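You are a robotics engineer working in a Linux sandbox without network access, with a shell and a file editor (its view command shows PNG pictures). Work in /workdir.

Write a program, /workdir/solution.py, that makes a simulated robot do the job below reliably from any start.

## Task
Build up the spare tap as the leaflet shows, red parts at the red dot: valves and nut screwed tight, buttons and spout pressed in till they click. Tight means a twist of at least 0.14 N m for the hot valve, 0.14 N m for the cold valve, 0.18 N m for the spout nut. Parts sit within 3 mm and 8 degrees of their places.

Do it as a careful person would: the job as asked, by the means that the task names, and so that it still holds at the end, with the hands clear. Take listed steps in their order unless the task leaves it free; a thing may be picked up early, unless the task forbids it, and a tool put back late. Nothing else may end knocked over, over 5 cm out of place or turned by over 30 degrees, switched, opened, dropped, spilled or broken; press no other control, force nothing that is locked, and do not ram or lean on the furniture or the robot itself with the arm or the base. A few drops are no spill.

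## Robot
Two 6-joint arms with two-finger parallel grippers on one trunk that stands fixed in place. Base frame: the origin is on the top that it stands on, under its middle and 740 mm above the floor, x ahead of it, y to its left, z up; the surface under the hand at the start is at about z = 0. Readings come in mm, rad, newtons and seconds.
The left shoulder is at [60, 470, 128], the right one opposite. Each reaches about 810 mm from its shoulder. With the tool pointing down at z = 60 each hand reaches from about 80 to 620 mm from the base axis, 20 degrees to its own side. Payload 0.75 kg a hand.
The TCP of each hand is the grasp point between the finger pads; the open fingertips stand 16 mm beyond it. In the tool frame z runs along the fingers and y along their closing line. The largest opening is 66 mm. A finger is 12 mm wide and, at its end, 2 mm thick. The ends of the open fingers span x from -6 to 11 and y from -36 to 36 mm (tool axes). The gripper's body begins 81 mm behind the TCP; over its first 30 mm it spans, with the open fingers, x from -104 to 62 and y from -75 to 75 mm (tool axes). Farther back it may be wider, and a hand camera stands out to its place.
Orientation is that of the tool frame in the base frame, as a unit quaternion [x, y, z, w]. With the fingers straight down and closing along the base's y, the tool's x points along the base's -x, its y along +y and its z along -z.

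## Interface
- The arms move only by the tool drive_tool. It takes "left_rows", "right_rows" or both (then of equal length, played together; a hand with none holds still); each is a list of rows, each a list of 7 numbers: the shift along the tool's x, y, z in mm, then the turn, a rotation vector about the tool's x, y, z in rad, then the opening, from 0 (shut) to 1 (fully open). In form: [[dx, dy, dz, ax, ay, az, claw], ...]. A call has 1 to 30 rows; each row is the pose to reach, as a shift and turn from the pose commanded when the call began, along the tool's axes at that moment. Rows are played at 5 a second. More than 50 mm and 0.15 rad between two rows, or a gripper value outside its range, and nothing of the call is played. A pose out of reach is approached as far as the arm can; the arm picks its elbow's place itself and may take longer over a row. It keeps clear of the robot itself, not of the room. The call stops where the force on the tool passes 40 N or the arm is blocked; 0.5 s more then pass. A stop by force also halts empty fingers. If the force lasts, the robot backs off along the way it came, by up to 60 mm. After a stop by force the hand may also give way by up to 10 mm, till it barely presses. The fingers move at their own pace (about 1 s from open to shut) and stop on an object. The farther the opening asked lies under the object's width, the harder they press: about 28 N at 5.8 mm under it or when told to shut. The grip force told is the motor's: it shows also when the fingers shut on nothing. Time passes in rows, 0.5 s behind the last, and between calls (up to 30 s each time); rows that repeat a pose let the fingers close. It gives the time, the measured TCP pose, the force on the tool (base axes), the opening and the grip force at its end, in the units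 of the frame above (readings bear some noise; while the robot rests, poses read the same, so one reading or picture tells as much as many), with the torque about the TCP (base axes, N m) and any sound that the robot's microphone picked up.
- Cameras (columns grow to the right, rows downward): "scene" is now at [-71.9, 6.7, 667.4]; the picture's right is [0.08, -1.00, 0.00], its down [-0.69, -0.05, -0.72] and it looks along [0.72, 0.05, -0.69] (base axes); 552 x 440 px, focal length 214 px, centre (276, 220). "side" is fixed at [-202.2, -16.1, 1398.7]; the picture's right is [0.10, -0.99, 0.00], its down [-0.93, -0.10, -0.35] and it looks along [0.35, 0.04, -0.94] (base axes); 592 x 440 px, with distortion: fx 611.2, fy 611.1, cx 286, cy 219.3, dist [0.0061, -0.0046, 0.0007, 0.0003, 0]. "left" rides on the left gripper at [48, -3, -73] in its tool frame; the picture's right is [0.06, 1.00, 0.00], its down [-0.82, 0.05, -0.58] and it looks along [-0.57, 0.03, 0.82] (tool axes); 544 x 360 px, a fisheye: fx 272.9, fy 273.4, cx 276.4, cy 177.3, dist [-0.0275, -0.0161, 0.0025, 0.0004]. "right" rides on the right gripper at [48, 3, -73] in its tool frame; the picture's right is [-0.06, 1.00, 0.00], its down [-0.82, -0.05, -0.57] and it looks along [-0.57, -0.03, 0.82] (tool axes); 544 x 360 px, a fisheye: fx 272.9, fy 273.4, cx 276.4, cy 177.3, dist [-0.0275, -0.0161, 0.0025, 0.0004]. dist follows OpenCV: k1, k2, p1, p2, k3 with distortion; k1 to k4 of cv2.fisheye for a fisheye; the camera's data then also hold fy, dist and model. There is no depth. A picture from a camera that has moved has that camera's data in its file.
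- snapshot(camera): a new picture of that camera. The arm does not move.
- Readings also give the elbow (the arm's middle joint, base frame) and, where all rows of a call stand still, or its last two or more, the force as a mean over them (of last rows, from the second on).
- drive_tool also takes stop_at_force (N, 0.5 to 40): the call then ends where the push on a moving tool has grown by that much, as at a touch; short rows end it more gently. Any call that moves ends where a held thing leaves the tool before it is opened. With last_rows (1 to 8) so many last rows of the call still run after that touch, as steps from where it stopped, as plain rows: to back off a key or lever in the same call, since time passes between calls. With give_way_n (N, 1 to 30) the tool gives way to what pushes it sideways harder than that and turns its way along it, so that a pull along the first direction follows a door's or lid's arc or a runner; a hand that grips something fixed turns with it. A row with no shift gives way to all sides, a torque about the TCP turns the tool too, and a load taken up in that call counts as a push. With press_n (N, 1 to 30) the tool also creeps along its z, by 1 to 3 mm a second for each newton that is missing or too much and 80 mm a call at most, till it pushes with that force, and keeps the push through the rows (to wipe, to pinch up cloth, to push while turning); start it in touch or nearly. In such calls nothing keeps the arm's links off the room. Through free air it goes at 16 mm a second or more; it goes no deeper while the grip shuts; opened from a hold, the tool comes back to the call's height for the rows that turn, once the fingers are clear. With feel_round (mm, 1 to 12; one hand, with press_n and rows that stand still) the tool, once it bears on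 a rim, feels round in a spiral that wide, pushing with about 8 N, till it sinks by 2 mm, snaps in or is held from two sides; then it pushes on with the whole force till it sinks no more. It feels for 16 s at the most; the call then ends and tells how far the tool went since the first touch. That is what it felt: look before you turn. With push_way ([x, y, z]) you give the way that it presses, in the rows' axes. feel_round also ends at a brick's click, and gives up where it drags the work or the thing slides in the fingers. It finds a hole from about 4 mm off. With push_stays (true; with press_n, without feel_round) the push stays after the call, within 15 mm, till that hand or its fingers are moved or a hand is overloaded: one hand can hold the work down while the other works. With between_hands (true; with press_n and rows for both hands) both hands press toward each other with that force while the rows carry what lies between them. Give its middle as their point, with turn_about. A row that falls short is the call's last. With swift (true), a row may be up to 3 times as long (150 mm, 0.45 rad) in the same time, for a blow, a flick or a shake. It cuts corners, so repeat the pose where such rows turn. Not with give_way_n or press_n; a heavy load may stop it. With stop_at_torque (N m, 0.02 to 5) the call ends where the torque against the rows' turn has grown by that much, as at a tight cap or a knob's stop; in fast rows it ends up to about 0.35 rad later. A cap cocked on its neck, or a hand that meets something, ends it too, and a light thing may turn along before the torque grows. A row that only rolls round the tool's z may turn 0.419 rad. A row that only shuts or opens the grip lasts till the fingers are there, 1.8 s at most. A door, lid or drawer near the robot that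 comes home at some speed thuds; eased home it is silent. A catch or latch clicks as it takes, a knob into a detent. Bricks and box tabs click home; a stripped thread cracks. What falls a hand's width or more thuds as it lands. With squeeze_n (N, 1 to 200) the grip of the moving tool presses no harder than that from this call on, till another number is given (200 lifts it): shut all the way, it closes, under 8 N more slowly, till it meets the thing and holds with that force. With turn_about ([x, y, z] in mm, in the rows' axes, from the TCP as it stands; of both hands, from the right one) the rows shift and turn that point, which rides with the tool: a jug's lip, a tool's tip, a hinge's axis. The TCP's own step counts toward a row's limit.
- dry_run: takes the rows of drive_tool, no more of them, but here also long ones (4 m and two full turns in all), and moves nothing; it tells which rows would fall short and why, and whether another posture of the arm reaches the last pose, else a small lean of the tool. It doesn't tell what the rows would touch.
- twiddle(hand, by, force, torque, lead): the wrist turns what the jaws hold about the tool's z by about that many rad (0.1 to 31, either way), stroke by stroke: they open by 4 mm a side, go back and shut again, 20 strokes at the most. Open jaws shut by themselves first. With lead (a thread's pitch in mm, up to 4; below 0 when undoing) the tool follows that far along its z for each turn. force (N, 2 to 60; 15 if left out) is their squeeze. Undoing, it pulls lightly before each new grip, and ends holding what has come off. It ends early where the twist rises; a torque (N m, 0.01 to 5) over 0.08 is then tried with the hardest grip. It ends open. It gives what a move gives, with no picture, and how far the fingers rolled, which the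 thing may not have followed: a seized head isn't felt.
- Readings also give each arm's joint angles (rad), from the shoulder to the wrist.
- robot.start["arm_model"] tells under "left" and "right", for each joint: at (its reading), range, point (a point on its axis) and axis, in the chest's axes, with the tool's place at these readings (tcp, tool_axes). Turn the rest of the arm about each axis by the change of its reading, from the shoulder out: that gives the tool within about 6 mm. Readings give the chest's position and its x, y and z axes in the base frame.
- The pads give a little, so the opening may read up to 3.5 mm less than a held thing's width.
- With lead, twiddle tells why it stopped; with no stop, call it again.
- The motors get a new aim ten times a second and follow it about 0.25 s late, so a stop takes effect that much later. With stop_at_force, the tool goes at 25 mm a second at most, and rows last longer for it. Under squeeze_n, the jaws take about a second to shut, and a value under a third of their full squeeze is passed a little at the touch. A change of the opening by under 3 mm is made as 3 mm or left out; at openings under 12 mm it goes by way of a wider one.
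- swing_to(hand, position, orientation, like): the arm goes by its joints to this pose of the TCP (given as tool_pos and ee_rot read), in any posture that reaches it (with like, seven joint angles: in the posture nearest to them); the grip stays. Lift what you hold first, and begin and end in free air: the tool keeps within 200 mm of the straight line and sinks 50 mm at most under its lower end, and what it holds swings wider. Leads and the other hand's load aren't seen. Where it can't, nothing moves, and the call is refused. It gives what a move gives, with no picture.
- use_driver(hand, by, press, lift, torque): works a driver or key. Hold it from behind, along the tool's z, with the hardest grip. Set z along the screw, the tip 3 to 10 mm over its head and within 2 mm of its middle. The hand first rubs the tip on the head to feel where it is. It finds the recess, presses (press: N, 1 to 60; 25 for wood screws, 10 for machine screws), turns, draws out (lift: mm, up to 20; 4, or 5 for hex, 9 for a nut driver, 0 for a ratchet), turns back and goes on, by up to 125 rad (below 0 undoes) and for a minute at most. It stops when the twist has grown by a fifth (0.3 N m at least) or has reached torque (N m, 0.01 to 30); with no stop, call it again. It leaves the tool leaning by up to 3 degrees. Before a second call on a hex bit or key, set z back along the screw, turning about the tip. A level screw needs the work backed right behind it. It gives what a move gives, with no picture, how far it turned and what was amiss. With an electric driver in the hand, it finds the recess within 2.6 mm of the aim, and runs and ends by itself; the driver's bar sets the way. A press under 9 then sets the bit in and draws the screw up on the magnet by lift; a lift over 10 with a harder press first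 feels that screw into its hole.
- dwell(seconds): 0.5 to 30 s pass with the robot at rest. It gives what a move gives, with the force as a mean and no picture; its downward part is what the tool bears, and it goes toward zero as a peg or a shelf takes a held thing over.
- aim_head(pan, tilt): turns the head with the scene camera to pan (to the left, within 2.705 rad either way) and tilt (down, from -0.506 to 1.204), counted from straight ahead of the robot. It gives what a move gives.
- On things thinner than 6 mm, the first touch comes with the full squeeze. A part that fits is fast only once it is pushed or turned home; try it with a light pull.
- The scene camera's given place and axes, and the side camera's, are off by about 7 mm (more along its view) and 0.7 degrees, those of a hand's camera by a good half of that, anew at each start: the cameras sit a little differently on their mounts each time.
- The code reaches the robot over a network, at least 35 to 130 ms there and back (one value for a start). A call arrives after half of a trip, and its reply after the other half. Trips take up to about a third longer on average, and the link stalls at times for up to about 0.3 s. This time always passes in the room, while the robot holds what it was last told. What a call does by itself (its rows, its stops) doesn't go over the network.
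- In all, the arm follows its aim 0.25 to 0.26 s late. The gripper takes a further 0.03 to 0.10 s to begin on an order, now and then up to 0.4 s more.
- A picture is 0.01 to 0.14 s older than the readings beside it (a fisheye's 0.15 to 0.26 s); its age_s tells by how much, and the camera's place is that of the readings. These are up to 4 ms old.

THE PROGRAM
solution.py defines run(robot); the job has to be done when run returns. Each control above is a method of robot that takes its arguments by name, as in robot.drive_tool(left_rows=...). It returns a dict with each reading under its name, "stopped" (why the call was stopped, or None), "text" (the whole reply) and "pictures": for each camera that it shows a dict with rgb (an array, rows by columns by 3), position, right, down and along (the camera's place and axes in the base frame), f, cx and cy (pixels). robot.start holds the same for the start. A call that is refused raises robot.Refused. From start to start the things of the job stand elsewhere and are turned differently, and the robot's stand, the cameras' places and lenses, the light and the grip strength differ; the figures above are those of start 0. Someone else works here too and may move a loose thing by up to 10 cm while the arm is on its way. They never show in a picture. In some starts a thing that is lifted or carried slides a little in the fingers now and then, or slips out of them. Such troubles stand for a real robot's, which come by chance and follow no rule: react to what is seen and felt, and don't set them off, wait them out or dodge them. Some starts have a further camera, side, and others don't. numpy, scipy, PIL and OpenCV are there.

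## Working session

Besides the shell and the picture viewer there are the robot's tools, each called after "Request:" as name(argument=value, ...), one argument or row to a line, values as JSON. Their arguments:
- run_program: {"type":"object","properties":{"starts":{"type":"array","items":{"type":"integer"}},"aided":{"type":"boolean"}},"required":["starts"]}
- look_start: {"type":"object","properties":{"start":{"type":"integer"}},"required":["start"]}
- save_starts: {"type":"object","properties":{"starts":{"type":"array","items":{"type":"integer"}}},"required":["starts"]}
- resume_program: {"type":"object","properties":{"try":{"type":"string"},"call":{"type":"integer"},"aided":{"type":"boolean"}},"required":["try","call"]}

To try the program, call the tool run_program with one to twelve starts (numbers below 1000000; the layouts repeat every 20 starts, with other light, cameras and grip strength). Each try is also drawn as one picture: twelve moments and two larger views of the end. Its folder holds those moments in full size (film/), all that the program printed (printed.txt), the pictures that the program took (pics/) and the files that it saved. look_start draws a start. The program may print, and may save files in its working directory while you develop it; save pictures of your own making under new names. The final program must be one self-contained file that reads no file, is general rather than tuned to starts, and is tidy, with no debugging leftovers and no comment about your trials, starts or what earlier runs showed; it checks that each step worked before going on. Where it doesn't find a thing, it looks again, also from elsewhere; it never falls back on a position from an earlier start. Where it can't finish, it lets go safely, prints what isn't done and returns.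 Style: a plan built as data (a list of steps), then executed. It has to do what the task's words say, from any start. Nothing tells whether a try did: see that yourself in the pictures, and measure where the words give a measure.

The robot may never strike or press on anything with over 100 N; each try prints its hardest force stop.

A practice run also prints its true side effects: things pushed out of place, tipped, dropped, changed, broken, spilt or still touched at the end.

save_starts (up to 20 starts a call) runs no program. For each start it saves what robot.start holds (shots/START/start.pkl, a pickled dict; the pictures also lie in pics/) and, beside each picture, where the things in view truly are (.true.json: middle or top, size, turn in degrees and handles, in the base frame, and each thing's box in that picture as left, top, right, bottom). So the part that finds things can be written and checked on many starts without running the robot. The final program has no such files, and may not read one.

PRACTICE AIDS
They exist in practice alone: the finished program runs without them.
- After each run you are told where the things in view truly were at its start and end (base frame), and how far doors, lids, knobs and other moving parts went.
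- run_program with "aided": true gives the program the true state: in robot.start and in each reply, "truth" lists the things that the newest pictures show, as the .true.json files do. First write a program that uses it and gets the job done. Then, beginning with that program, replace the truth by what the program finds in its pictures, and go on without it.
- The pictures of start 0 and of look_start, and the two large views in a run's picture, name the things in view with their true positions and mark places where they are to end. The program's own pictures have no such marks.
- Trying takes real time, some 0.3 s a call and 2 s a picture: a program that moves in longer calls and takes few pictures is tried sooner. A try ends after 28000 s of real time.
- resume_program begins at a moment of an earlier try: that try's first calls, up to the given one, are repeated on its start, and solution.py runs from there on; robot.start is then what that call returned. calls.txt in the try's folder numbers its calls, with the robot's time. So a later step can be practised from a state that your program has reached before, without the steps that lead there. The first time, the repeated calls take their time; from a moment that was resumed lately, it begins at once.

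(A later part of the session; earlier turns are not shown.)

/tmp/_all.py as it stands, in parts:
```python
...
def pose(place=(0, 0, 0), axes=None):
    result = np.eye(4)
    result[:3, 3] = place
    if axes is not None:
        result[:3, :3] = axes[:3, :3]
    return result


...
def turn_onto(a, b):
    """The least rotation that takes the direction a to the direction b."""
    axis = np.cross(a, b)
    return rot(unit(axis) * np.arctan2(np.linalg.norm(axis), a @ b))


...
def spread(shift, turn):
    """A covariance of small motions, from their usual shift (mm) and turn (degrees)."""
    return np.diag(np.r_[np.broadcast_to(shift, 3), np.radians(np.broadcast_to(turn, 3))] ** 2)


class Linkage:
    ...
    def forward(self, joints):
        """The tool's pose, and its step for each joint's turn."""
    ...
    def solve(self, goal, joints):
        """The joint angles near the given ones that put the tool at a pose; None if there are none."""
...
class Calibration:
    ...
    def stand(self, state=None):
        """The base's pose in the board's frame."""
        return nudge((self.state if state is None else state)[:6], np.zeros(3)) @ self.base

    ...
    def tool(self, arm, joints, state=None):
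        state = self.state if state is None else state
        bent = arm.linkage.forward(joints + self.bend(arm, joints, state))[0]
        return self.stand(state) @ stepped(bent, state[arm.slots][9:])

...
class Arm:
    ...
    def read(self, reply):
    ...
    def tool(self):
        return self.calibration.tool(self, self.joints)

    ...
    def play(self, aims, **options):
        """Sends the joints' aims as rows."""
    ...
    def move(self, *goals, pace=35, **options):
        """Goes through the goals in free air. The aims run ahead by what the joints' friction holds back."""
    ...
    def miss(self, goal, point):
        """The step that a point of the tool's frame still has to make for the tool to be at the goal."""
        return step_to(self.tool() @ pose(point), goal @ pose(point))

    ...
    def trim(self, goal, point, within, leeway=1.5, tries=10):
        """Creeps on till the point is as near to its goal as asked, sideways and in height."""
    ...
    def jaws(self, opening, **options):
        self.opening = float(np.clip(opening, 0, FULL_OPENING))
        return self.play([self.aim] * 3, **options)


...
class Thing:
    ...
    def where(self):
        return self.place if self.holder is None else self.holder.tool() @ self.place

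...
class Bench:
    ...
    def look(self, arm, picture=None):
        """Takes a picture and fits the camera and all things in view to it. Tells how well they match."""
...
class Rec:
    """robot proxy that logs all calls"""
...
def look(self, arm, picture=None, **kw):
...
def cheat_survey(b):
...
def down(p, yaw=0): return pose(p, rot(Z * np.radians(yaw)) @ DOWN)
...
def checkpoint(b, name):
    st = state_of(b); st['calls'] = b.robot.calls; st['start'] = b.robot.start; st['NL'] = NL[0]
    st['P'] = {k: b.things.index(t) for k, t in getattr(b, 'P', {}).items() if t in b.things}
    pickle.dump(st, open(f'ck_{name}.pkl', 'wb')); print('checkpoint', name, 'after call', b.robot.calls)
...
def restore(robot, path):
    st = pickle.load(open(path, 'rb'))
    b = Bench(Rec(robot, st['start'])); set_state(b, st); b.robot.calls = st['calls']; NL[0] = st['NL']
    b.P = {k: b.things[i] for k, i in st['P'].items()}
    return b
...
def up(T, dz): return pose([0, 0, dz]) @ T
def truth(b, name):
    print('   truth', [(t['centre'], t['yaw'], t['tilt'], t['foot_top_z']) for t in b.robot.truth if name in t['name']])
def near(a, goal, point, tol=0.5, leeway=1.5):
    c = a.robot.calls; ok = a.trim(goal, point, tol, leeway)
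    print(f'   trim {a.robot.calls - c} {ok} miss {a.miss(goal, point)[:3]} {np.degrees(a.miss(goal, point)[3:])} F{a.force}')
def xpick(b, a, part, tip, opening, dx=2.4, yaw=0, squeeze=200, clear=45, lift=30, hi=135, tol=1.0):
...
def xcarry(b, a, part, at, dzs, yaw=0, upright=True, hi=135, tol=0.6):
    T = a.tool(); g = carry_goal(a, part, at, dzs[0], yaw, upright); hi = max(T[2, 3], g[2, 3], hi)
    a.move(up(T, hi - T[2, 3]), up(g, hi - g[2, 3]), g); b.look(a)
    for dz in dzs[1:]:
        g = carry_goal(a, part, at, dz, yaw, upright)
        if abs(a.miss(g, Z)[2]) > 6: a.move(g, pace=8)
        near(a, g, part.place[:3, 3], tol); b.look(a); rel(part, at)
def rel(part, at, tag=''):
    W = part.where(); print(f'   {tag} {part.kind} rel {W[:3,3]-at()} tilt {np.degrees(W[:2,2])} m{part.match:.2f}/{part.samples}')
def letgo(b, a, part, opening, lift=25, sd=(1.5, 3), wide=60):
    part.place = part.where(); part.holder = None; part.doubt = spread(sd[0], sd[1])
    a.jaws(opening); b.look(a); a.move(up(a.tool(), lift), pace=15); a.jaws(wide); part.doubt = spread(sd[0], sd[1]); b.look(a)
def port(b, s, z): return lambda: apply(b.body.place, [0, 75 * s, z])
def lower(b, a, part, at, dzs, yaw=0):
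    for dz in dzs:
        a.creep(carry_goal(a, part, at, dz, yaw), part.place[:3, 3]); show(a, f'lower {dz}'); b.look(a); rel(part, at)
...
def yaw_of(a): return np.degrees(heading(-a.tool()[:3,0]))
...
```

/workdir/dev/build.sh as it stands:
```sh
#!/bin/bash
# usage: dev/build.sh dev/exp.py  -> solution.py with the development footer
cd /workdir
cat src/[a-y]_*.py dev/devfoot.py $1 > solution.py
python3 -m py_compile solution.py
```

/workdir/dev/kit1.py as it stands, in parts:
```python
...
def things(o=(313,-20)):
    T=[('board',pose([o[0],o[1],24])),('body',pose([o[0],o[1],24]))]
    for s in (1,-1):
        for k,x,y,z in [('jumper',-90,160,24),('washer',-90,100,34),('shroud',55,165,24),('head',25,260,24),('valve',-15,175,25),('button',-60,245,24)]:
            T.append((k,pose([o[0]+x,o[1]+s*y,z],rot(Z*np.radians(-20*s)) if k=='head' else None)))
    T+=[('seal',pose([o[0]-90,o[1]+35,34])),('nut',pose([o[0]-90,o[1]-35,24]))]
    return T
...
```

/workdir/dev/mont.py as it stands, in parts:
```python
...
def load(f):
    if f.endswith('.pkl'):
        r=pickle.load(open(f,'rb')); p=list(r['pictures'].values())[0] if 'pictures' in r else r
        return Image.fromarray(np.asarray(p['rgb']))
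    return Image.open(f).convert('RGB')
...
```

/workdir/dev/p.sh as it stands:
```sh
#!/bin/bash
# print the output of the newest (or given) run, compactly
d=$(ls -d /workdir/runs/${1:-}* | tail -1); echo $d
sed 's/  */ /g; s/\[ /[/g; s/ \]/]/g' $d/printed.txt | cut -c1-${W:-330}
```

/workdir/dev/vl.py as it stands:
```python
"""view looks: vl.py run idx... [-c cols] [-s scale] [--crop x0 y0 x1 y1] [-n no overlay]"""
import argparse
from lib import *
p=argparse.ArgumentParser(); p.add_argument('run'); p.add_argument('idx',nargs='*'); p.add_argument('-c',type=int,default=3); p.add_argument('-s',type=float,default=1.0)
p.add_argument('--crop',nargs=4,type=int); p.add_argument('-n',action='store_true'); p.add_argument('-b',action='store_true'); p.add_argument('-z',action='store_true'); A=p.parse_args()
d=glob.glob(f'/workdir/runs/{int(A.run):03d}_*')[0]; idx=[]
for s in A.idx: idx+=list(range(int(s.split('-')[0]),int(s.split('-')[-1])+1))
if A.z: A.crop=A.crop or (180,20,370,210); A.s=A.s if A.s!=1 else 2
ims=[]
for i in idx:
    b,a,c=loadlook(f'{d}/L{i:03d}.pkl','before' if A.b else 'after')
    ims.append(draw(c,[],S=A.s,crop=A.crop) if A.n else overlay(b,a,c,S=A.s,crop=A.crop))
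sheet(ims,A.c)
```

```bash
cd /workdir/dev; python3 - <<'EOF' | sed 's/  */ /g'
import pickle,numpy as np
np.set_printoptions(precision=2,suppress=True,linewidth=200)
log=pickle.load(open('/workdir/runs/022_start0/log.pkl','rb'))
for k,(n,kw,r) in list(enumerate(log))[20:50]:
    if n=='drive_tool': print(k,np.array(kw['left_rows'][-1]),r['left_tool_pos'],r['left_ft_force'],r['left_ft_torque'],r['left_grip_width'],r['left_gripper_force'],r['stopped'])
EOF
python3 vl.py 22 90 91 92 -c 3 -n; W=200 ./p.sh | sed -n 9,14p
```

```text
20 [0. 0. 0. 0. 0. 0.1 0. ] [325.7, -14.7, 97.8] [2.3, -3.8, 0.0] [-0.03, 0.02, 0.09] 34.7 27.9 None
21 [0. 0. 0. 0. 0. 0.1 0. ] [325.6, -14.7, 97.9] [-0.4, -0.3, 0.0] [0.06, 0.04, 0.21] 34.7 28.2 None
22 [0. 0. 0. 0. 0. 0.1 0. ] [325.5, -14.6, 97.8] [0.1, -1.6, -1.2] [0.13, 0.09, 0.1] 34.7 28.4 None
23 [0. 0. 0. 0. 0. 0.1 0. ] [325.5, -14.5, 97.9] [0.2, -0.7, -1.7] [0.04, 0.1, 0.09] 34.7 28.4 None
24 [0. 0. 0. 0. 0. 0.1 0. ] [325.6, -14.4, 97.9] [0.9, -3.6, -0.5] [-0.07, 0.04, 0.08] 34.7 28.1 None
25 [0. 0. 0. 0. 0. 0.1 0. ] [325.1, -14.4, 97.9] [-2.7, 2.5, -2.7] [-0.12, 0.05, 0.23] 35.0 27.9 None
26 [0. 0. 0. 0. 0. 0.1 0. ] [323.6, -14.5, 98.1] [-4.9, 4.9, -0.6] [-0.22, -0.12, 0.41] 34.7 28.1 None
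27 [0. 0. 0. 0. 0. 0.1 0. ] [321.8, -14.1, 98.0] [-4.0, 5.5, -0.3] [-0.22, -0.04, 0.18] 34.0 27.6 None
28 [0. 0. 0. 0. 0. 0.1 0. ] [320.6, -13.7, 98.3] [-7.4, 8.8, -0.7] [-0.14, 0.02, 0.41] 33.7 27.9 None
29 [0. 0. 0. 0. 0. 0.1 0. ] [319.1, -12.7, 98.4] [-9.1, 13.8, -0.5] [-0.03, 0.05, 0.26] 33.0 27.9 None
30 [0. 0. 0. 0. 0. 0.1 0. ] [318.3, -11.5, 98.7] [-10.4, 16.4, 0.0] [0.07, 0.05, 0.15] 32.0 28.1 None
31 [0. 0. 0. 0. 0. 0.1 0. ] [318.7, -10.8, 98.5] [-9.2, 16.5, -0.2] [-0.05, 0.16, 0.23] 32.0 27.9 None
32 [0. 0. 0. 0. 0. 0.1 0. ] [319.3, -9.7, 98.4] [-8.3, 12.2, 8.2] [0.33, 0.05, 0.1] 32.0 27.6 None
33 [0. 0. 0. 0. 0. 0.1 0. ] [319.9, -9.1, 98.5] [-9.1, 16.4, 4.7] [0.11, 0.06, 0.1] 32.0 27.8 None
34 [0. 0. 0. 0. 0. 0.1 0. ] [319.9, -8.7, 98.6] [-11.6, 17.7, 5.2] [0.16, -0.07, 0.46] 31.6 28.7 None
35 [0. 0. 0. 0. 0. 0.1 0. ] [319.8, -7.3, 98.6] [-12.3, 21.3, 4.8] [0.1, 0.07, 0.48] 30.6 28.4 None
36 [0. 0. 0. 0. 0. 0.1 0. ] [320.7, -7.2, 99.0] [-10.4, 17.3, 6.8] [0.21, 0.05, 0.58] 29.6 28.2 None
37 [0. 0. 0. 0. 0. 0.1 0. ] [322.3, -6.4, 99.1] [-8.9, 16.6, 6.0] [0.21, 0.1, 0.17] 27.2 28.3 None
38 [0. 0. 0. 0. 0. 0.1 0. ] [325.0, -7.9, 99.2] [-6.4, 11.5, 2.4] [0.21, 0.06, 0.11] 25.2 28.1 None
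39 [0. 0. 0. 0. 0. 0.1 0. ] [329.3, -4.3, 98.8] [0.7, -1.1, 1.0] [0.03, 0.01, -0.01] 0.0 21.6 stopped in row 1 (left hand): the held thing left the tool; the commanded pose is now the measured one
40 [0. 0. 0. 0. 0. 0.1 0. ] [329.3, -4.3, 98.8] [-0.5, 0.1, -0.4] [-0.05, 0.01, 0.0] 0.0 21.2 stopped in row 1 (left hand): the held thing left the tool; the commanded pose is now the measured one
41 [0. 0. 0. 0. 0. 0.1 0. ] [329.3, -4.2, 98.8] [-0.3, 0.8, 0.1] [-0.03, -0.02, -0.01] 0.0 22.1 None
42 [0. 0. 0. 0. 0. 0. 0.7] [329.3, -4.3, 98.9] [-1.8, 2.5, -1.2] [-0.03, -0.03, -0.06] 46.2 0.1 None
43 [ 0. 0. 0. 0. 0. -3.01 0.7 ] [290.1, -27.0, 101.1] [-6.3, -6.7, 2.5] [-0.14, -0.02, -0.12] 45.6 0.1 None
45 [-15.33 -36.4 -11.07 0.04 0.03 0.03 0.7 ] [289.1, -25.2, 101.0] [-2.5, 4.0, 0.0] [0.02, -0.04, 0.02] 46.2 0.1 stopped in row 15 (left hand): the arm was blocked (hand on something outside); the commanded pose is now the measured one
46 [-17.72 -38.67 -1.3 0.03 0.01 -0.07 0.7 ] [291.2, -28.5, 102.5] [-13.7, 9.7, 0.0] [-0.05, 0.04, 0.1] 44.5 0.1 None
47 [-20.09 -33.31 -9.57 0.03 0.01 -0.05 0.7 ] [291.2, -32.0, 102.4] [-2.1, 2.5, -0.1] [0.0, -0.03, 0.01] 46.2 0.0 stopped in row 15 (left hand): the arm was blocked (hand on something outside); the commanded pose is now the measured one
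48 [-25.68 -34.31 0.34 0.02 -0.03 -0.09 0.7 ] [293.5, -31.3, 104.8] [-7.9, 0.9, 0.6] [-0.15, 0.04, -0.14] 45.6 0.1 None
49 [-22.36 -30.57 3.29 0.01 -0.02 -0.08 0.7 ] [293.7, -30.3, 104.8] [-12.3, -8.7, 9.9] [-0.11, -0.01, -0.17] 44.2 0.0 None
 look 91 left call 424 match 0.20 corr [-1.54 -1.47 -1.24] [-0.09 0.1 0.06] tcp [-28.19 -14.37 75.01] cpu 0.2
 nut rel [-0.4 -0.29 -10.74] tilt [-0.62 0.59] m0.25/72
 truth [([332.0, -33.0, 84.0], 133.0, 1, [75.0, 93.0])]
 [425 drive_tool] stopped in row 15 (left hand): the arm was blocked (hand on something outside); the commanded pose is now the measured one 
 [427 drive_tool] stopped in row 15 (left hand): the arm was blocked (hand on something outside); the commanded pose is now the measured one 
 [430 drive_tool] stopped in row 4 (left hand): the arm was blocked (hand on something outside); the commanded pose is now the measured one 
```

View /workdir/v/a.png

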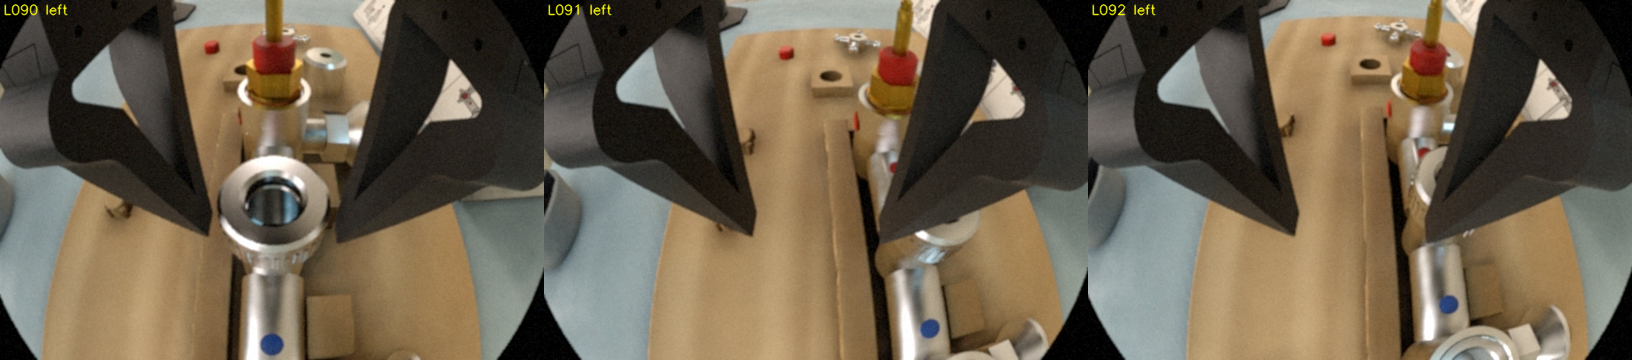

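```bash
cd /workdir && sed -n 366,369p runs/021_start0/calls.txt; cat > solution.py <<'EOF'
def run(robot):
    def roll(a, n=1, rest=0, **kw):
        return robot.drive_tool(left_rows=[[0,0,0.24*a*(k+1)/n,0,0,a*(k+1)/n,0] for k in range(n)], **kw)
    def nut(r): return [t for t in r['truth'] if 'nut' in t['name']][0]['yaw']
    r = roll(1.2, 8); print(nut(r), r['left_ft_torque'])
    for i in range(90):
        r = roll(0.025); print(f"{nut(r):.0f}:{r['left_ft_torque'][2]}", end=' ')
        if r['left_grip_width'] < 33.5: break
    print(); print(r['text'])
EOF
```

```text
366 433.2 s drive_tool
367 434.5 s drive_tool
368 437.1 s drive_tool
369 438.1 s drive_tool
```

Request:
resume_program(
  try="runs/021_start0",
  call=367,
  aided=true,
)

```text
start 0: the program ran to its end; ended at 508 s after 91 calls; force stops 0; side effects: mx nut is still touched; picture: runs/023_start0/film.png
truly, at the start (base frame, mm): valve jumper middle [223.0, 140.0, 42.0], turned -90.0 degrees; fibre washer middle [223.0, 80.0, 35.0], turned -90.0 degrees; valve shroud middle [368.0, 145.0, 41.0], turned -90.0 degrees; cross head middle [338.0, 240.0, 33.0], turned -110.0 degrees; valve jumper middle [223.0, -180.0, 42.0], turned -90.0 degrees; fibre washer middle [223.0, -120.0, 35.0], turned -90.0 degrees; valve shroud middle [368.0, -185.0, 41.0], turned -90.0 degrees; cross head middle [338.0, -280.0, 33.0], turned -70.0 degrees; spout seal middle [223.0, 15.0, 36.0], turned -90.0 degrees; hot valve middle [298.0, 155.0, 60.0], turned -90.0 degrees; index button middle [253.0, 225.0, 30.0], turned -90.0 degrees; cold valve middle [298.0, -195.0, 60.0], turned -90.0 degrees; index button middle [253.0, -265.0, 30.0], turned -90.0 degrees; spout nut middle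 [223.0, -55.0, 33.0], turned -90.0 degrees; swan neck spout middle [425.0, -205.0, 117.0], turned 180.0 degrees; mixer body middle [350.0, -20.0, 56.0], turned -90.0 degrees
truly, at the end (base frame, mm): fibre washer middle [325.0, 54.0, 81.0], turned -96.0 degrees; valve shroud middle [368.0, 145.0, 41.0], turned -90.0 degrees; cross head middle [338.0, 240.0, 33.0], turned -110.0 degrees; valve jumper middle [223.0, -180.0, 42.0], turned -90.0 degrees; fibre washer middle [223.0, -120.0, 35.0], turned -90.0 degrees; valve shroud middle [368.0, -185.0, 41.0], turned -90.0 degrees; cross head middle [338.0, -280.0, 33.0], turned -70.0 degrees; spout seal middle [324.0, -21.0, 88.0], turned -92.0 degrees; hot valve middle [325.0, 54.0, 106.0], turned -88.0 degrees; index button middle [253.0, 225.0, 30.0], turned -90.0 degrees; cold valve middle [298.0, -195.0, 60.0], turned -90.0 degrees; index button middle [253.0, -265.0, 30.0], turned -90.0 degrees; spout nut middle [324.0, -21.0, 84.0], turned 178.0 degrees; swan neck spout middle [422.0, -206.0, 116.0], turned -178.0 degrees; mixer body middle [350.0, -21.0, 56.0], turned -90.0 degrees; mixer board middle [313.0, -20.0, 30.0], turned -90.0 degrees
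-61.0 [-0.11, 0.04, 0.02]
-62:0.03 -64:0.03 -65:0.02 -66:0.04 -68:0.05 -69:0.01 -71:0.06 -72:0.06 -74:0.04 -75:0.03 -76:0.05 -78:0.05 -79:0.06 -80:0.03 -82:0.07 -83:0.07 -85:0.07 -86:0.1 -87:0.11 -89:0.18 -90:0.02 -92:0.05 -93:0.03 -95:0.07 -96:0.12 -97:0.16 -97:0.34 -97:0.36 -97:0.43 -101:0.04 -102:0.06 -104:0.02 -104:0.26 -104:0.49 -104:0.51 -104:0.57 -104:0.48 -106:0.02 -108:0.12 -109:0.15 -111:0.03 -113:0.03 -114:-0.01 -116:0.03 -117:0.03 -119:0.02 -120:0.09 -122:0.05 -123:0.02 -125:-0.01 -126:0.05 -127:0.03 -129:0.01 -130:0.03 -132:0.02 -133:0.04 -135:0.06 -136:0.02 -138:0.03 -139:0.02 -140:0.01 -142:0.02 -144:0.05 -145:0.09 -146:0.05 -147:0.05 -147:0.27 -151:0.0 -152:0.11 -153:0.04 -155:0.05 -157:0.06 -158:0.12 -158:0.3 -161:0.03 -162:0.05 -163:0.03 -165:0.06 -165:0.27 -168:0.11 -169:0.01 -171:0.06 -172:0.15 -173:0.01 -174:0.17 -177:0.03 -177:0.08 -177:0.26 180:0.0 178:0.07 
t: 508.0
left_tool_pos: [327.3, -12.8, 98.5]
left_ee_rot: [0.806, 0.592, -0.015, -0.018]
left_ft_force: [-1.5, 2.9, 0.3]
left_ft_torque: [-0.11, -0.08, 0.07]
left_grip_width: 34.7
left_gripper_force: 28.3
left_joint angles: [1.052, 0.812, 0.0, 0.737, 0.033, 1.627, -0.822]
left_elbow: [188.0, 244.9, 291.0]
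right_tool_pos: [174.2, -317.6, 242.7]
right_ee_rot: [-0.021, 0.999, 0.032, -0.015]
right_ft_force: [-0.6, -1.3, 0.3]
right_ft_torque: [-0.03, -0.02, -0.03]
right_grip_width: 66.0
right_gripper_force: 0.1
right_joint angles: [0.859, -0.578, 0.0, 2.047, 0.066, 1.644, 0.82]
right_elbow: [-14.1, -555.9, 412.1]
left joints allow a turn about the tool's z of: [2.094, -3.84]
chest position: [0.0, 0.0, 127.8]
chest axes: [[1.0, 0.0, 0.0], [0.0, 1.0, 0.0], [0.0, 0.0, 1.0]]
head pan, tilt: [0.075, 0.761]
```

```bash
cd /workdir && ls runs/023_start0 runs/023_start0/film | head -40; python3 - <<'EOF'
import json,pickle
j=json.load(open('/workdir/shots/0/pics/000_scene.true.json'))
for t in j['things'][:20]:
    if any(k in t['name'] for k in ('nut','seal','spout','hot','button','head')): print(t)
print(open('/workdir/start0/pics/000_scene.json').read()[:600])
EOF
```

```text
runs/023_start0:
calls.txt
film
film.png
printed.txt
solution.py

runs/023_start0/film:
00_305s.png
01_323s.png
02_341s.png
03_360s.png
04_380s.png
05_400s.png
06_400s.png
07_424s.png
08_446s.png
09_470s.png
10_495s.png
11_508s.png
{'name': 'cross head', 'centre': [338.0, 240.0, 33.0], 'size': [59.0, 59.0, 18.0], 'yaw': -110.0, 'tilt': 0, 'foot_top_z': [24.0, 42.0], 'box': [211, 261, 226, 275]}
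{'name': 'cross head', 'centre': [338.0, -280.0, 33.0], 'size': [59.0, 59.0, 18.0], 'yaw': -70.0, 'tilt': 0, 'foot_top_z': [24.0, 42.0], 'box': [363, 271, 380, 287]}
{'name': 'spout seal', 'centre': [223.0, 15.0, 36.0], 'size': [25.0, 25.0, 4.0], 'yaw': -90.0, 'tilt': 0, 'foot_top_z': [34.0, 38.0]}
{'name': 'hot valve', 'centre': [298.0, 155.0, 60.0], 'size': [29.0, 29.0, 70.0], 'yaw': -90.0, 'tilt': 0, 'foot_top_z': [25.0, 95.0], 'box': [236, 269, 244, 283]}
{'name': 'index button', 'centre': [253.0, 225.0, 30.0], 'size': [18.0, 18.0, 12.0], 'yaw': -90.0, 'tilt': 0, 'foot_top_z': [24.0, 36.0], 'box': [213, 288, 219, 295]}
{'name': 'index button', 'centre': [253.0, -265.0, 30.0], 'size': [18.0, 18.0, 12.0], 'yaw': -90.0, 'tilt': 0, 'foot_top_z': [24.0, 36.0], 'box': [369, 300, 376, 307]}
{'name': 'spout nut', 'centre': [223.0, -55.0, 33.0], 'size': [36.0, 36.0, 18.0], 'yaw': -90.0, 'tilt': 0, 'foot_top_z': [24.0, 42.0], 'box': [298, 300, 310, 314]}
{'name': 'swan neck spout', 'centre': [425.0, -205.0, 117.0], 'size': [21.0, 132.0, 190.0], 'yaw': 180.0, 'tilt': 3, 'foot_top_z': [18.0, 215.0], 'box': [331, 222, 373, 255]}
{"position": [-71.9, 6.7, 667.4], "right": [0.0755, -0.9971, 0.0], "down": [-0.6877, -0.0521, -0.7241], "along": [0.7221, 0.0547, -0.6897], "f": 213.8, "cx": 276.0, "cy": 220.0, "age_s": 0.074}
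```

View /workdir/runs/023_start0/film.png

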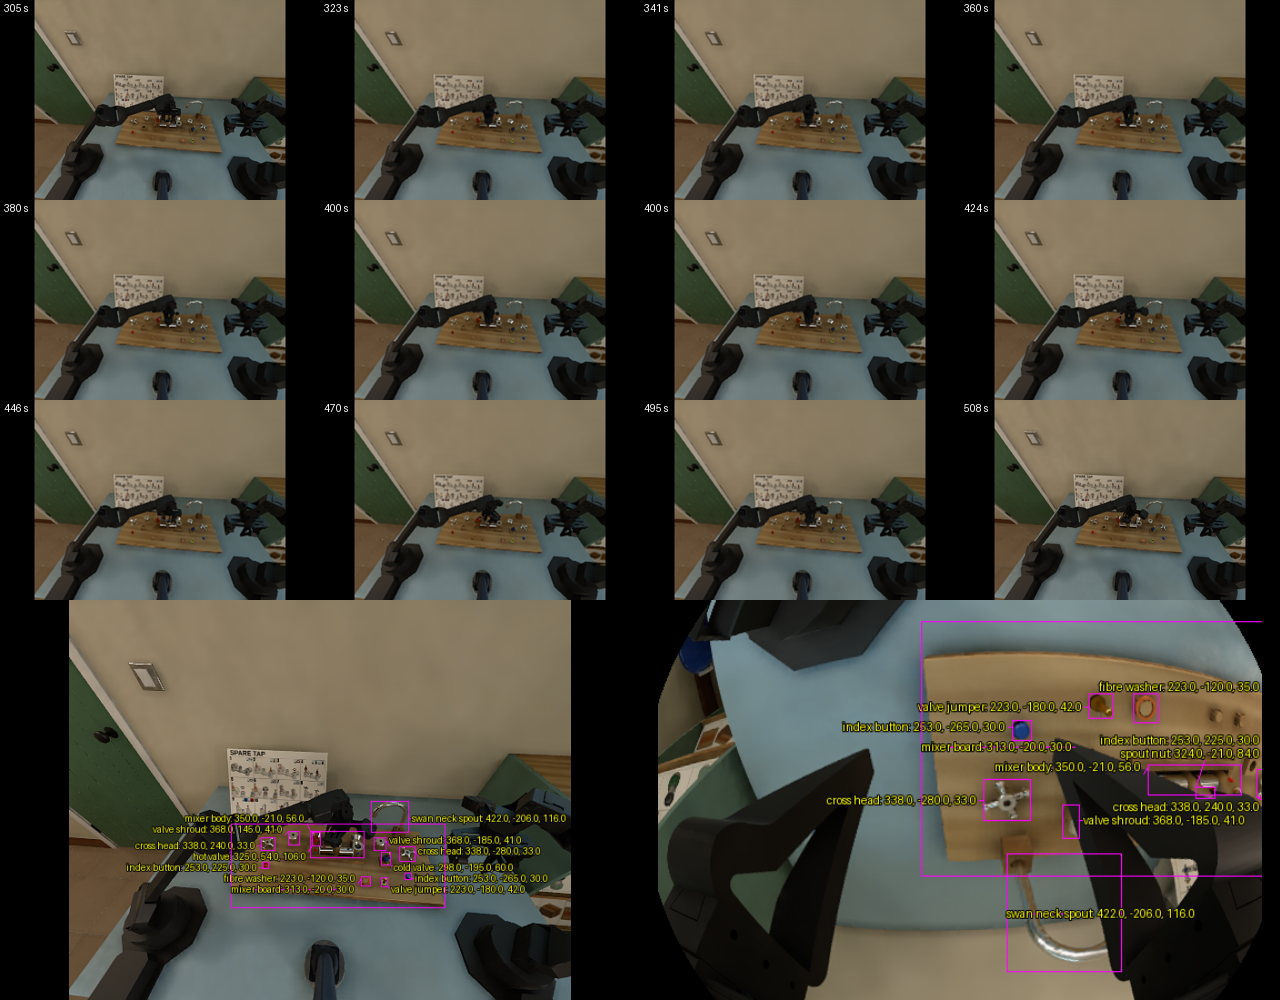

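```bash
cd /workdir && cat > dev/x7.py <<'EOF'
def experiment(robot):
    b = restore(robot, '/workdir/runs/016_start0/ck_v4.pkl')
    a = L = b.arms['left']; part = b.P['valve', 'left']
    g = down(part.place[:3,3] + Z*(15+15.8), 62) @ pose([-2,0,0]); a.opening = 40
    a.move(up(g, 40), g, pace=10); b.look(a); near(a, g, 15.8*Z, 0.7, 1.0); a.jaws(0); print(a.width)
    for i in range(110):
        r = roll(a, 0.025, rest=0); print(f"{[t for t in r['truth'] if 'hot' in t['name']][0]['yaw']:.0f}:{a.torque[2]}", end=' ')
        if abs(a.width-23.5) > 3 or a.torque[2] > 1.5: break
    print(a.width, a.tool()[:3,3]); b.look(a)
EOF
dev/build.sh dev/x7.py
```

```text
(no output)
```

Request:
resume_program(
  try="runs/016_start0",
  call=203,
  aided=true,
)

```text
start 0: the program ran to its end; ended at 280 s after 55 calls; force stops 0; side effects: mx valve hot is still touched; picture: runs/024_start0/film.png
truly, at the start (base frame, mm): valve jumper middle [223.0, 140.0, 42.0], turned -90.0 degrees; fibre washer middle [223.0, 80.0, 35.0], turned -90.0 degrees; valve shroud middle [368.0, 145.0, 41.0], turned -90.0 degrees; cross head middle [338.0, 240.0, 33.0], turned -110.0 degrees; valve jumper middle [223.0, -180.0, 42.0], turned -90.0 degrees; fibre washer middle [223.0, -120.0, 35.0], turned -90.0 degrees; valve shroud middle [368.0, -185.0, 41.0], turned -90.0 degrees; cross head middle [338.0, -280.0, 33.0], turned -70.0 degrees; spout seal middle [223.0, 15.0, 36.0], turned -90.0 degrees; hot valve middle [298.0, 155.0, 60.0], turned -90.0 degrees; index button middle [253.0, 225.0, 30.0], turned -90.0 degrees; cold valve middle [298.0, -195.0, 60.0], turned -90.0 degrees; index button middle [253.0, -265.0, 30.0], turned -90.0 degrees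; spout nut middle [223.0, -55.0, 33.0], turned -90.0 degrees; swan neck spout middle [425.0, -205.0, 117.0], turned 180.0 degrees; mixer body middle [350.0, -20.0, 56.0], turned -90.0 degrees
truly, at the end (base frame, mm): fibre washer middle [324.0, 54.0, 81.0], turned -95.0 degrees; valve shroud middle [368.0, 145.0, 41.0], turned -90.0 degrees; cross head middle [338.0, 240.0, 33.0], turned -110.0 degrees; valve jumper middle [223.0, -180.0, 42.0], turned -90.0 degrees; fibre washer middle [223.0, -120.0, 35.0], turned -90.0 degrees; valve shroud middle [368.0, -185.0, 41.0], turned -90.0 degrees; cross head middle [338.0, -280.0, 33.0], turned -70.0 degrees; spout seal middle [223.0, 15.0, 36.0], turned -90.0 degrees; hot valve middle [325.0, 54.0, 106.0], turned -88.0 degrees; index button middle [253.0, 225.0, 30.0], turned -90.0 degrees; cold valve middle [298.0, -195.0, 60.0], turned -90.0 degrees; index button middle [253.0, -265.0, 30.0], turned -90.0 degrees; spout nut middle [223.0, -55.0, 33.0], turned -90.0 degrees; swan neck spout middle [424.0, -205.0, 117.0], turned -179.0 degrees; mixer body middle [350.0, -21.0, 56.0], turned -90.0 degrees; mixer board middle [313.0, -20.0, 30.0], turned -90.0 degrees
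  look 60 left call 205 match 0.46 corr [-0.09 -0.24 -0.12] [ 0.02 -0.03  0.01] tcp [11.24 76.41 81.31] cpu 0.2
   trim 1 True miss [0.02 0.23 0.73] [ 0.07  0.2  -0.18] F[ 0.6 -0.6  1.8]
23.5
-88:0.23 -89:0.28 -90:0.26 -91:0.34 -91:0.47 -91:0.53 -91:0.63 -91:0.61 -91:0.58 -91:0.59 -91:0.59 -91:0.58 -91:0.58 -91:0.46 -91:0.49 -91:0.45 -91:0.42 -91:0.42 -91:0.4 -91:0.36 -91:0.33 -91:0.29 -91:0.32 -91:0.13 -91:0.24 -91:0.12 -91:0.2 -91:-0.05 -91:-0.04 -91:0.01 -91:-0.04 -91:0.08 -91:0.11 -91:0.11 -91:0.17 -91:0.18 -91:0.2 -91:0.17 -91:0.24 -91:0.29 -91:0.34 -91:0.35 -91:0.35 -91:0.31 -90:0.27 -90:0.32 -90:0.34 -90:0.24 -90:0.32 -88:-0.01 19.4 [-0.7  76.41 77.51]
  look 61 left call 258 match 0.45 corr [-0.26  0.5  -0.59] [-0.16 -0.39  0.2 ] tcp [-0.96 76.91 76.92] cpu 0.2
```

```bash
cd /workdir && cat > dev/x9.py <<'EOF'
def screw_fine(b, a, part, at):
    part.place = part.where(); part.holder = None; done = 0; nut = lambda: [t for t in b.robot.truth if 'nut' in t['name']][0]['yaw']
    hi = 150; lo = -10
    for k in range(14):
        if k:
            a.jaws(46); roll(a, -np.radians(hi-yaw_of(a)), rate=0.41); part.doubt = spread([0.3,0.3,1.0],[0.5,0.5,25]); b.look(a); rel(part, at)
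            g = pose(np.r_[part.place[:2,3], part.place[2,3]+5+15.8], turn_onto(a.tool()[:3,2], -Z) @ a.tool()[:3,:3]) @ pose([-0.7,0,0])
            near(a, g, 15.8*Z, 0.8, 1.5); a.jaws(0)
        ang = np.radians(yaw_of(a)-lo)
        fast = np.clip(np.radians(1390)-done, 0, ang)
        if fast > 0: roll(a, fast, fast/6.283*1.5, rate=0.25); done += fast; print('fwd', np.degrees(done), nut(), a.torque[2])
        p0 = a.tool()[:2,3]
        for i in range(int((ang-fast)/0.04)):
            roll(a, 0.04, 0.01, rest=0); done += 0.04; print(f'{nut():.0f}:{a.torque[2]}', end=' ')
            if np.linalg.norm(a.tool()[:2,3]-p0) > 3.5: print('walked', a.width); return
        print()
def experiment(robot):
    if 'shots' not in str(robot.start.get('text')) and robot.start['t'] > 1:
        b = restore(robot, sorted(__import__('glob').glob('/workdir/runs/*/ck_r0.pkl'))[0]); a = b.arms['right']; at = port(b, 0, 64)
    else:
        b = Bench(Rec(robot)); cheat_survey(b)
        L, R = b.arms['left'], b.arms['right']
        for a in (L, R): b.look(a)
        L.move(down([-130, 300, 220])); a = R; at = port(b, 0, 64)
        checkpoint(b, 'r0')
        part = b.P['seal']
        xpick(b, a, part, -0.3, 40, squeeze=5, hi=140); truth(b, 'seal')
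        xcarry(b, a, part, at, [30, 3.5, 3.5], tol=0.5, hi=115); truth(b, 'seal')
        letgo(b, a, part, 32); rel(part, at); truth(b, 'seal')
        b.things.remove(part)
    part = b.P['nut']
    xpick(b, a, part, 5, 52, dx=0.7, hi=115, yaw=30); truth(b, 'nut')
    xcarry(b, a, part, at, [30, 7], tol=0.6, hi=120, yaw=30)
    lower(b, a, part, at, [-1, -7], yaw=30); truth(b, 'nut')
    checkpoint(b, 'n2')
    screw_fine(b, a, part, at); truth(b, 'nut'); truth(b, 'seal')
    a.jaws(46); a.move(up(a.tool(), 40)); b.look(a); rel(part, at)
    checkpoint(b, 'n4')
EOF
dev/build.sh dev/x9.py
```

```text
(no output)
```

Request:
run_program(
  starts=[0],
  aided=true,
)

```text
start 0: the program ran to its end; ended at 457 s after 475 calls; force stops 0; side effects: none; picture: runs/025_start0/film.png
truly, at the start (base frame, mm): valve jumper middle [223.0, 140.0, 42.0], turned -90.0 degrees; fibre washer middle [223.0, 80.0, 35.0], turned -90.0 degrees; valve shroud middle [368.0, 145.0, 41.0], turned -90.0 degrees; cross head middle [338.0, 240.0, 33.0], turned -110.0 degrees; valve jumper middle [223.0, -180.0, 42.0], turned -90.0 degrees; fibre washer middle [223.0, -120.0, 35.0], turned -90.0 degrees; valve shroud middle [368.0, -185.0, 41.0], turned -90.0 degrees; cross head middle [338.0, -280.0, 33.0], turned -70.0 degrees; spout seal middle [223.0, 15.0, 36.0], turned -90.0 degrees; hot valve middle [298.0, 155.0, 60.0], turned -90.0 degrees; index button middle [253.0, 225.0, 30.0], turned -90.0 degrees; cold valve middle [298.0, -195.0, 60.0], turned -90.0 degrees; index button middle [253.0, -265.0, 30.0], turned -90.0 degrees; spout nut middle [223.0, -55.0, 33.0], turned -90.0 degrees; swan neck spout middle [425.0, -205.0, 117.0], turned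 180.0 degrees; mixer body middle [350.0, -20.0, 56.0], turned -90.0 degrees
truly, at the end (base frame, mm): valve jumper middle [223.0, 141.0, 42.0], turned -90.0 degrees; fibre washer middle [223.0, 81.0, 35.0], turned -90.0 degrees; valve shroud middle [368.0, 146.0, 41.0], turned -90.0 degrees; cross head middle [338.0, 241.0, 33.0], turned -110.0 degrees; valve jumper middle [223.0, -179.0, 42.0], turned -90.0 degrees; fibre washer middle [223.0, -119.0, 35.0], turned -90.0 degrees; valve shroud middle [368.0, -184.0, 41.0], turned -90.0 degrees; cross head middle [338.0, -279.0, 33.0], turned -70.0 degrees; spout seal middle [360.0, -17.0, 26.0], turned 93.0 degrees; hot valve middle [298.0, 156.0, 60.0], turned -90.0 degrees; index button middle [253.0, 226.0, 30.0], turned -90.0 degrees; cold valve middle [298.0, -194.0, 60.0], turned -90.0 degrees; index button middle [253.0, -264.0, 30.0], turned -90.0 degrees; spout nut middle [366.0, 209.0, 42.0], turned -65.0 degrees; swan neck spout middle [425.0, -204.0, 117.0], turned -180.0 degrees; mixer body middle [350.0, -20.0, 56.0], turned -90.0 degrees
:-0.01 -65:0.01 -65:0.01 -65:0.03 -65:0.02 -65:-0.01 -65:0.01 -65:-0.01 -65:0.01 -65:-0.01 -65:-0.02 -65:0.04 -65:0.02 -65:0.01 -65:-0.01 -65:-0.03 -65:0.01 -65:0.0 -65:-0.01 -65:-0.01 -65:0.01 -65:0.02 -65:0.04 -65:0.03 -65:0.05 -65:0.03 -65:0.0 -65:0.04 -65:0.04 -65:0.02 -65:0.03 -65:0.0 -65:0.03 -65:-0.01 -65:0.02 -65:-0.02 -65:-0.03 -65:0.03 -65:0.02 -65:-0.01 -65:0.02 -65:-0.02 -65:0.01 -65:0.03 -65:0.02 -65:0.05 -65:0.03 -65:0.01 
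  look 32 right call 326 match 0.40 corr [-0.31 -0.15  0.23] [0.06 0.05 0.07] tcp [11.91  2.57 83.56] cpu 0.2
    nut rel [ 2.04  3.09 -0.5 ] tilt [ 2.33 -0.37] m0.17/287
   trim 2 True miss [0.   0.06 0.66] [ 0.27 -0.21 -0.36] F[-1.3 -2.7 -0.4]
-65:0.0 -65:-0.02 -65:0.0 -65:0.01 -65:0.01 -65:0.02 -65:-0.01 -65:0.03 -65:0.01 -65:0.01 -65:0.05 -65:0.0 -65:0.0 -65:0.0 -65:0.04 -65:0.03 -65:-0.01 -65:0.01 -65:0.01 -65:0.04 -65:-0.01 -65:0.01 -65:0.02 -65:0.04 -65:0.0 -65:0.02 -65:0.0 -65:0.03 -65:0.01 -65:0.02 -65:0.04 -65:0.03 -65:-0.03 -65:0.02 -65:-0.02 -65:0.03 -65:0.03 -65:0.04 -65:-0.02 -65:0.01 -65:0.02 -65:-0.02 -65:-0.01 -65:0.04 -65:0.04 -65:0.01 -65:0.02 -65:0.0 -65:0.01 -65:0.04 -65:-0.01 -65:0.0 -65:-0.02 -65:0.01 -65:0.0 -65:0.01 -65:0.02 -65:0.03 -65:0.02 -65:0.01 -65:0.0 -65:0.02 -65:0.0 -65:-0.02 -65:0.03 -65:0.0 -65:0.05 -65:0.01 -65:-0.01 
  look 33 right call 401 match 0.40 corr [-0.26 -0.24  0.26] [0.04 0.07 0.09] tcp [10.33  3.61 84.04] cpu 0.2
    nut rel [ 2.18  3.08 -0.18] tilt [ 2.39 -0.61] m0.17/291
   trim 1 True miss [-0.28  0.55  0.52] [ 0.28 -0.23 -0.  ] F[-2.  -3.1  0. ]
-65:0.0 -65:0.0 -65:0.05 -65:0.01 -65:-0.01 -65:-0.01 -65:0.03 -65:0.01 -65:0.04 -65:0.0 -65:0.01 -65:0.02 -65:-0.01 -65:0.04 -65:0.0 -65:0.02 -65:0.01 -65:0.0 -65:0.02 -65:0.03 -65:0.02 -65:0.04 -65:0.03 -65:0.03 -65:0.02 -65:0.0 -65:-0.04 -65:0.0 -65:0.02 -65:-0.04 -65:0.04 -65:0.01 -65:0.03 -65:0.03 -65:-0.01 -65:0.0 -65:0.02 -65:0.01 -65:0.03 -65:-0.05 -65:0.04 -65:0.01 -65:-0.01 -65:0.02 -65:0.0 -65:0.0 -65:0.03 -65:0.01 -65:-0.01 -65:0.0 -65:-0.02 -65:0.02 -65:0.04 -65:-0.01 -65:0.01 -65:0.0 -65:-0.04 -65:0.01 -65:0.01 -65:0.01 -65:0.02 -65:0.0 -65:0.03 -65:0.02 -65:0.02 -65:0.0 -65:0.02 -65:0.0 -65:-0.03 
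   truth [([366.0, 209.0, 42.0], -65.0, 89, [17.0, 67.0])]
   truth [([360.0, -17.0, 26.0], 93.0, 0, [24.0, 28.0])]
  look 34 right call 475 match 0.44 corr [ 0.34  0.05 -0.36] [-0.17 -0.02  0.02] tcp [ 12.19   2.27 120.96] cpu 0.2
    nut rel [ 1.98  3.2  -0.3 ] tilt [ 2.45 -0.53] m0.20/220
checkpoint n4 after call 475
```

```bash
cd /workdir && W=900 dev/p.sh | grep -E 'rel|truth|trim|checkp|right call [0-9]{1,2} ' | cut -c1-190 | head -44
```

```text
 look 1 right call 2 match 0.46 corr [5.12 -1.25 -1.03] [-2.77 -2.18 -2.99] tcp [25.32 -94.56 227.08] cpu 0.5
checkpoint r0 after call 3
 look 2 right call 5 match 0.50 corr [-0.84 -0.82 0.39] [-0.21 -0.1 -0.07] tcp [-89.6 33.45 69.62] cpu 0.2
 look 3 right call 7 match 0.49 corr [-0.06 0.24 -0.09] [-0.07 -0.06 0.02] tcp [-88.29 34.55 37.41] cpu 0.2
 trim 0 True miss [0.14 0.72 0.74] [0.52 0.1 -0.11] F[0.5 0.2 1.]
 look 4 right call 9 match 0.49 corr [0.19 0.22 0.09] [-0.01 -0.03 -0.] tcp [-87.49 34.46 24.85] cpu 0.2
 look 5 right call 11 match 0.50 corr [-0.08 -0.14 -0.1] [-0.03 -0.01 -0.03] tcp [-86.93 34.19 23.09] cpu 0.2 | seal in hand [3.13 -0.21 13.01] tilt [0.84 -0.28] m0.49/90
 look 6 right call 13 match 0.50 corr [-0.03 -0.16 -0.03] [-0.02 0.01 -0.03] tcp [-86.52 34.07 46.21] cpu 0.2 | seal in hand [3.31 -0.15 12.81] tilt [1.53 -0.28] m0.51/90
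 truth [([223.0, 14.0, 59.0], -90.0, 1, [57.0, 61.0])]
 look 7 right call 15 match 0.50 corr [-0.48 0.59 0.48] [-0.11 -0.01 -0.04] tcp [15.12 -0.97 106.31] cpu 0.2 | seal in hand [3.41 -0.12 12.62] tilt [1.83 -0.41] m0.48/91
 trim 10 False miss [0.52 1.79 0.95] [0.4 -0.44 -0.42] F[-2.8 -5.8 8.5]
 look 8 right call 27 match 0.50 corr [-0.21 -0.32 0.06] [-0. -0.11 0.02] tcp [13.22 -2.01 79.07] cpu 0.2 | seal in hand [3.4 0.15 12.45] tilt [2.22 -0.2] m0.41/92
 seal rel [-1.17 -2.07 2.76] tilt [-0.06 0.61] m0.41/92
 trim 10 False miss [1.29 -2.23 0.45] [0.25 -0.18 0.04] F[1.3 6.8 -6.5]
 look 9 right call 38 match 0.47 corr [0.09 0.49 -0.72] [-0.21 0.3 0.01] tcp [13.24 2.67 78.62] cpu 0.2 | seal in hand [3.74 -0.04 12.25] tilt [1.89 -0.2] m0.41/92
 seal rel [-0.9 2.72 2.45] tilt [0.81 0.45] m0.41/92
 truth [([322.0, -17.0, 92.0], -90.0, 3, [89.0, 94.0])]
 look 10 right call 40 match 0.48 corr [-0.11 -0.07 0.33] [0.01 -0.05 -0.03] tcp [14.88 -1.84 80.] cpu 0.2
 look 11 right call 43 match 0.47 corr [-0.31 -0.09 0.18] [-0.01 -0.01 -0.04] tcp [15.56 -2.89 101.73] cpu 0.2
 seal rel [-3.68 0.56 8.84] tilt [-5.14 -1.68] m0.32/93
 truth [([324.0, -13.0, 89.0], -110.0, 12, [84.0, 94.0])]
 look 12 right call 45 match 0.48 corr [-0.01 -1.33 -0.6] [-0.05 -0.01 -0.04] tcp [-88.14 -36.42 66.22] cpu 0.2
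 look 13 right call 47 match 0.49 corr [-0.3 0.08 -0.24] [-0.02 -0.03 0.03] tcp [-87.12 -33.35 33.01] cpu 0.2
 trim 2 True miss [-0.09 -0.2 0.96] [0.06 0. -0.11] F[-1. -0.5 1.3]
 look 14 right call 51 match 0.52 corr [-0.18 0.15 -0.27] [0.03 -0.05 -0.06] tcp [-89.43 -34.05 19.63] cpu 0.2
 look 15 right call 53 match 0.53 corr [0.24 -0.02 0.1] [-0.02 -0.01 -0.] tcp [-88.29 -34.64 19.58] cpu 0.2 | nut in hand [1.69 0.05 19.06] tilt [-0.34 -0.31] m0.51/272
 look 16 right call 55 match 0.48 corr [-0.43 -0.3 -0.28] [-0.06 0.02 0.04] tcp [-89.41 -37.43 46.99] cpu 0.2 | nut in hand [1.8 0.1 18.86] tilt [-0.06 -0.27] m0.50/274
 truth [([223.0, -57.0, 61.0], -90.0, 0, [52.0, 70.0])]
 look 17 right call 57 match 0.51 corr [-0.39 0.12 0.1] [0.1 0.02 -0.] tcp [11.84 0.32 112.85] cpu 0.2 | nut in hand [1.75 0.05 18.92] tilt [-0.05 -0.27] m0.48/274
 trim 1 True miss [0.14 0.46 1.25] [0.16 -0.27 0.07] F[0.1 0.4 0.7]
 look 18 right call 60 match 0.51 corr [0.15 -0.15 0.02] [-0. -0.01 0.05] tcp [11.91 0.26 88.65] cpu 0.2 | nut in hand [1.79 0.16 18.71] tilt [-0.33 -0.57] m0.50/274
 nut rel [-0.08 -0.51 5.98] tilt [0.65 0.04] m0.50/274
 look 19 right call 62 match 0.50 corr [0.03 -0.1 0.01] [0. -0.02 -0.03] tcp [11.92 2.78 82.76] cpu 0.2 | nut in hand [1.85 0.22 18.67] tilt [-0.24 -0.61] m0.50/273
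 nut rel [-0.06 2.22 0.1] tilt [-0.08 -0.61] m0.50/273
 look 20 right call 64 match 0.50 corr [-0.11 0.15 0.03] [0.04 0.01 -0.02] tcp [11.81 3.08 82.71] cpu 0.2 | nut in hand [1.85 0.27 18.56] tilt [-0.53 -0.8] m0.50/275
 nut rel [-0.02 2.72 0.13] tilt [-0.16 -1.17] m0.50/275
 truth [([324.0, -17.0, 97.0], -90.0, 0, [88.0, 106.0])]
checkpoint n2 after call 64
 look 21 right call 68 match 0.38 corr [-0.44 0.33 0.41] [0.02 0.09 -0.13] tcp [12.56 -0.38 72.91] cpu 0.2
 nut rel [0.03 2.55 -0.1] tilt [-0.07 -1.29] m0.19/295
 trim 6 True miss [-0.24 -0.3 -1.01] [0.05 -0.02 0.01] F[0.9 1.1 -1.1]
 look 22 right call 79 match 0.39 corr [-0.64 0.17 0.05] [0.07 0.06 -0.32] tcp [13.38 2.09 92.5] cpu 0.2
 nut rel [0.24 2.41 -1.23] tilt [-0.11 -1.37] m0.16/264
 trim 8 True miss [-0.26 0.49 -0.6] [-0.08 -0.01 0.33] F[-1.9 -5.1 5.]
```

```bash
cd /workdir && cat > dev/x8.py <<'EOF'
def local(self, point):
    tool, rates = self.linkage.forward(self.joints)
    rates[:3] += np.cross(rates[3:].T, tool[:3, :3] @ point).T
    S = self.calibration.stand()[:3, :3]
    return np.vstack([S @ rates[:3], S @ rates[3:]])
def frozen(rates, miss):
    rates = rates.copy(); rates[:, 1] = 0
    weighted = rates.T * np.array([1, 1, 1, 25, 25, 25]) ** 2
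    return np.linalg.solve(weighted @ rates + np.diag([1, 1, 1, 40, 1, 10]) * 25, weighted @ miss)
def experiment(robot):
    b = Bench(Rec(robot)); cheat_survey(b)
    L, R = b.arms['left'], b.arms['right']
    for a in (L, R): b.look(a)
    L.move(down([-130, 300, 220]))
    a = R; rng = np.random.default_rng(1); P = np.array([2.4, 0, 15.8]); out = {}
    a.move(down([-30, -75, 150]))
    for trial in range(3):
        for pi, (p, w) in enumerate((([10, -75, 58], 32), ([10, 0, 64], 25))):
            for v in 'ABCDE':
                a.opening = w
                g = down(np.array(p) + Z * 15.8 + rng.normal(size=3) * [0.5, 0.3, 0]) @ pose([-2.4, 0, 0])
                a.move(up(a.tool(), 30), up(g, 35) @ pose([15, 0, 0]), up(g, 30), up(g, 8), pace=15)
                if v == 'A': b.look(a)
                J = local(a, P); ms = []
                if v in 'BE':
                    base = a.aim + frozen(J, a.miss(up(g, -3), P)); lift = frozen(J, np.r_[0, 0, 1, 0, 0, 0])
                else:
                    base = a.aim + np.linalg.solve(J, a.miss(up(g, -3), P)); lift = np.linalg.solve(J, np.r_[0, 0, 1, 0, 0, 0])
                hs = {'A': [8, 14, 14, 9, 5, 2, 0], 'B': [6, 11, 11, 7, 4, 2, 0], 'C': [15, 30, 30, 20, 12, 6, 3, 0], 'D': [8, 14, 14, 10, 8, 7, 6, 5, 4, 3, 2, 1, 0], 'E': [6, 11, 11, 8, 7, 6, 5, 4, 3, 2, 1, 0]}[v]
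                for k in range(8):
                    a.play([base + lift * h for h in hs + [0]]); m = a.miss(g, P); ms.append(np.r_[m, a.force])
                    fix = np.r_[m[:2], 0 if m[2] > -0.7 else m[2] - 1, m[3:] * 0]
                    base = base + (1 if k == 0 else 0.6) * (frozen(J, fix) if v in 'BE' else np.linalg.solve(J, fix))
                out.setdefault((pi, v), []).append(ms)
                a.aim = a.aim
    a.move(up(a.tool(), 40))
    pickle.dump(out, open('trim.pkl', 'wb'))
EOF
dev/build.sh dev/x8.py
cat > dev/t.py <<'EOF'
import pickle,glob,numpy as np
np.set_printoptions(precision=1,suppress=True,linewidth=200)
o=pickle.load(open(sorted(glob.glob('/workdir/runs/*/trim.pkl'))[-1],'rb'))
for k,m in sorted(o.items()):
    m=np.array(m); lat=np.hypot(m[...,0],m[...,1]); z=m[...,2]
    f=lambda ok:[int(r.argmax()) if r.any() else 99 for r in ok]
    print(k,'lat0',lat[:,0],'lat rms %.2f max %.1f z mean %.2f sd %.2f Fz %.1f tilt %.2f'%(np.sqrt((lat[:,2:]**2).mean()),lat[:,2:].max(),z[:,2:].mean(),z[:,2:].std(),m[:,2:,8].mean(),np.degrees(np.linalg.norm(m[:,-1,3:5],axis=1).mean())),'lat<.6',f(lat<.6), 'p %.2f'%(lat[:,1:]<.6).mean())
EOF
```

```text
(no output)
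```

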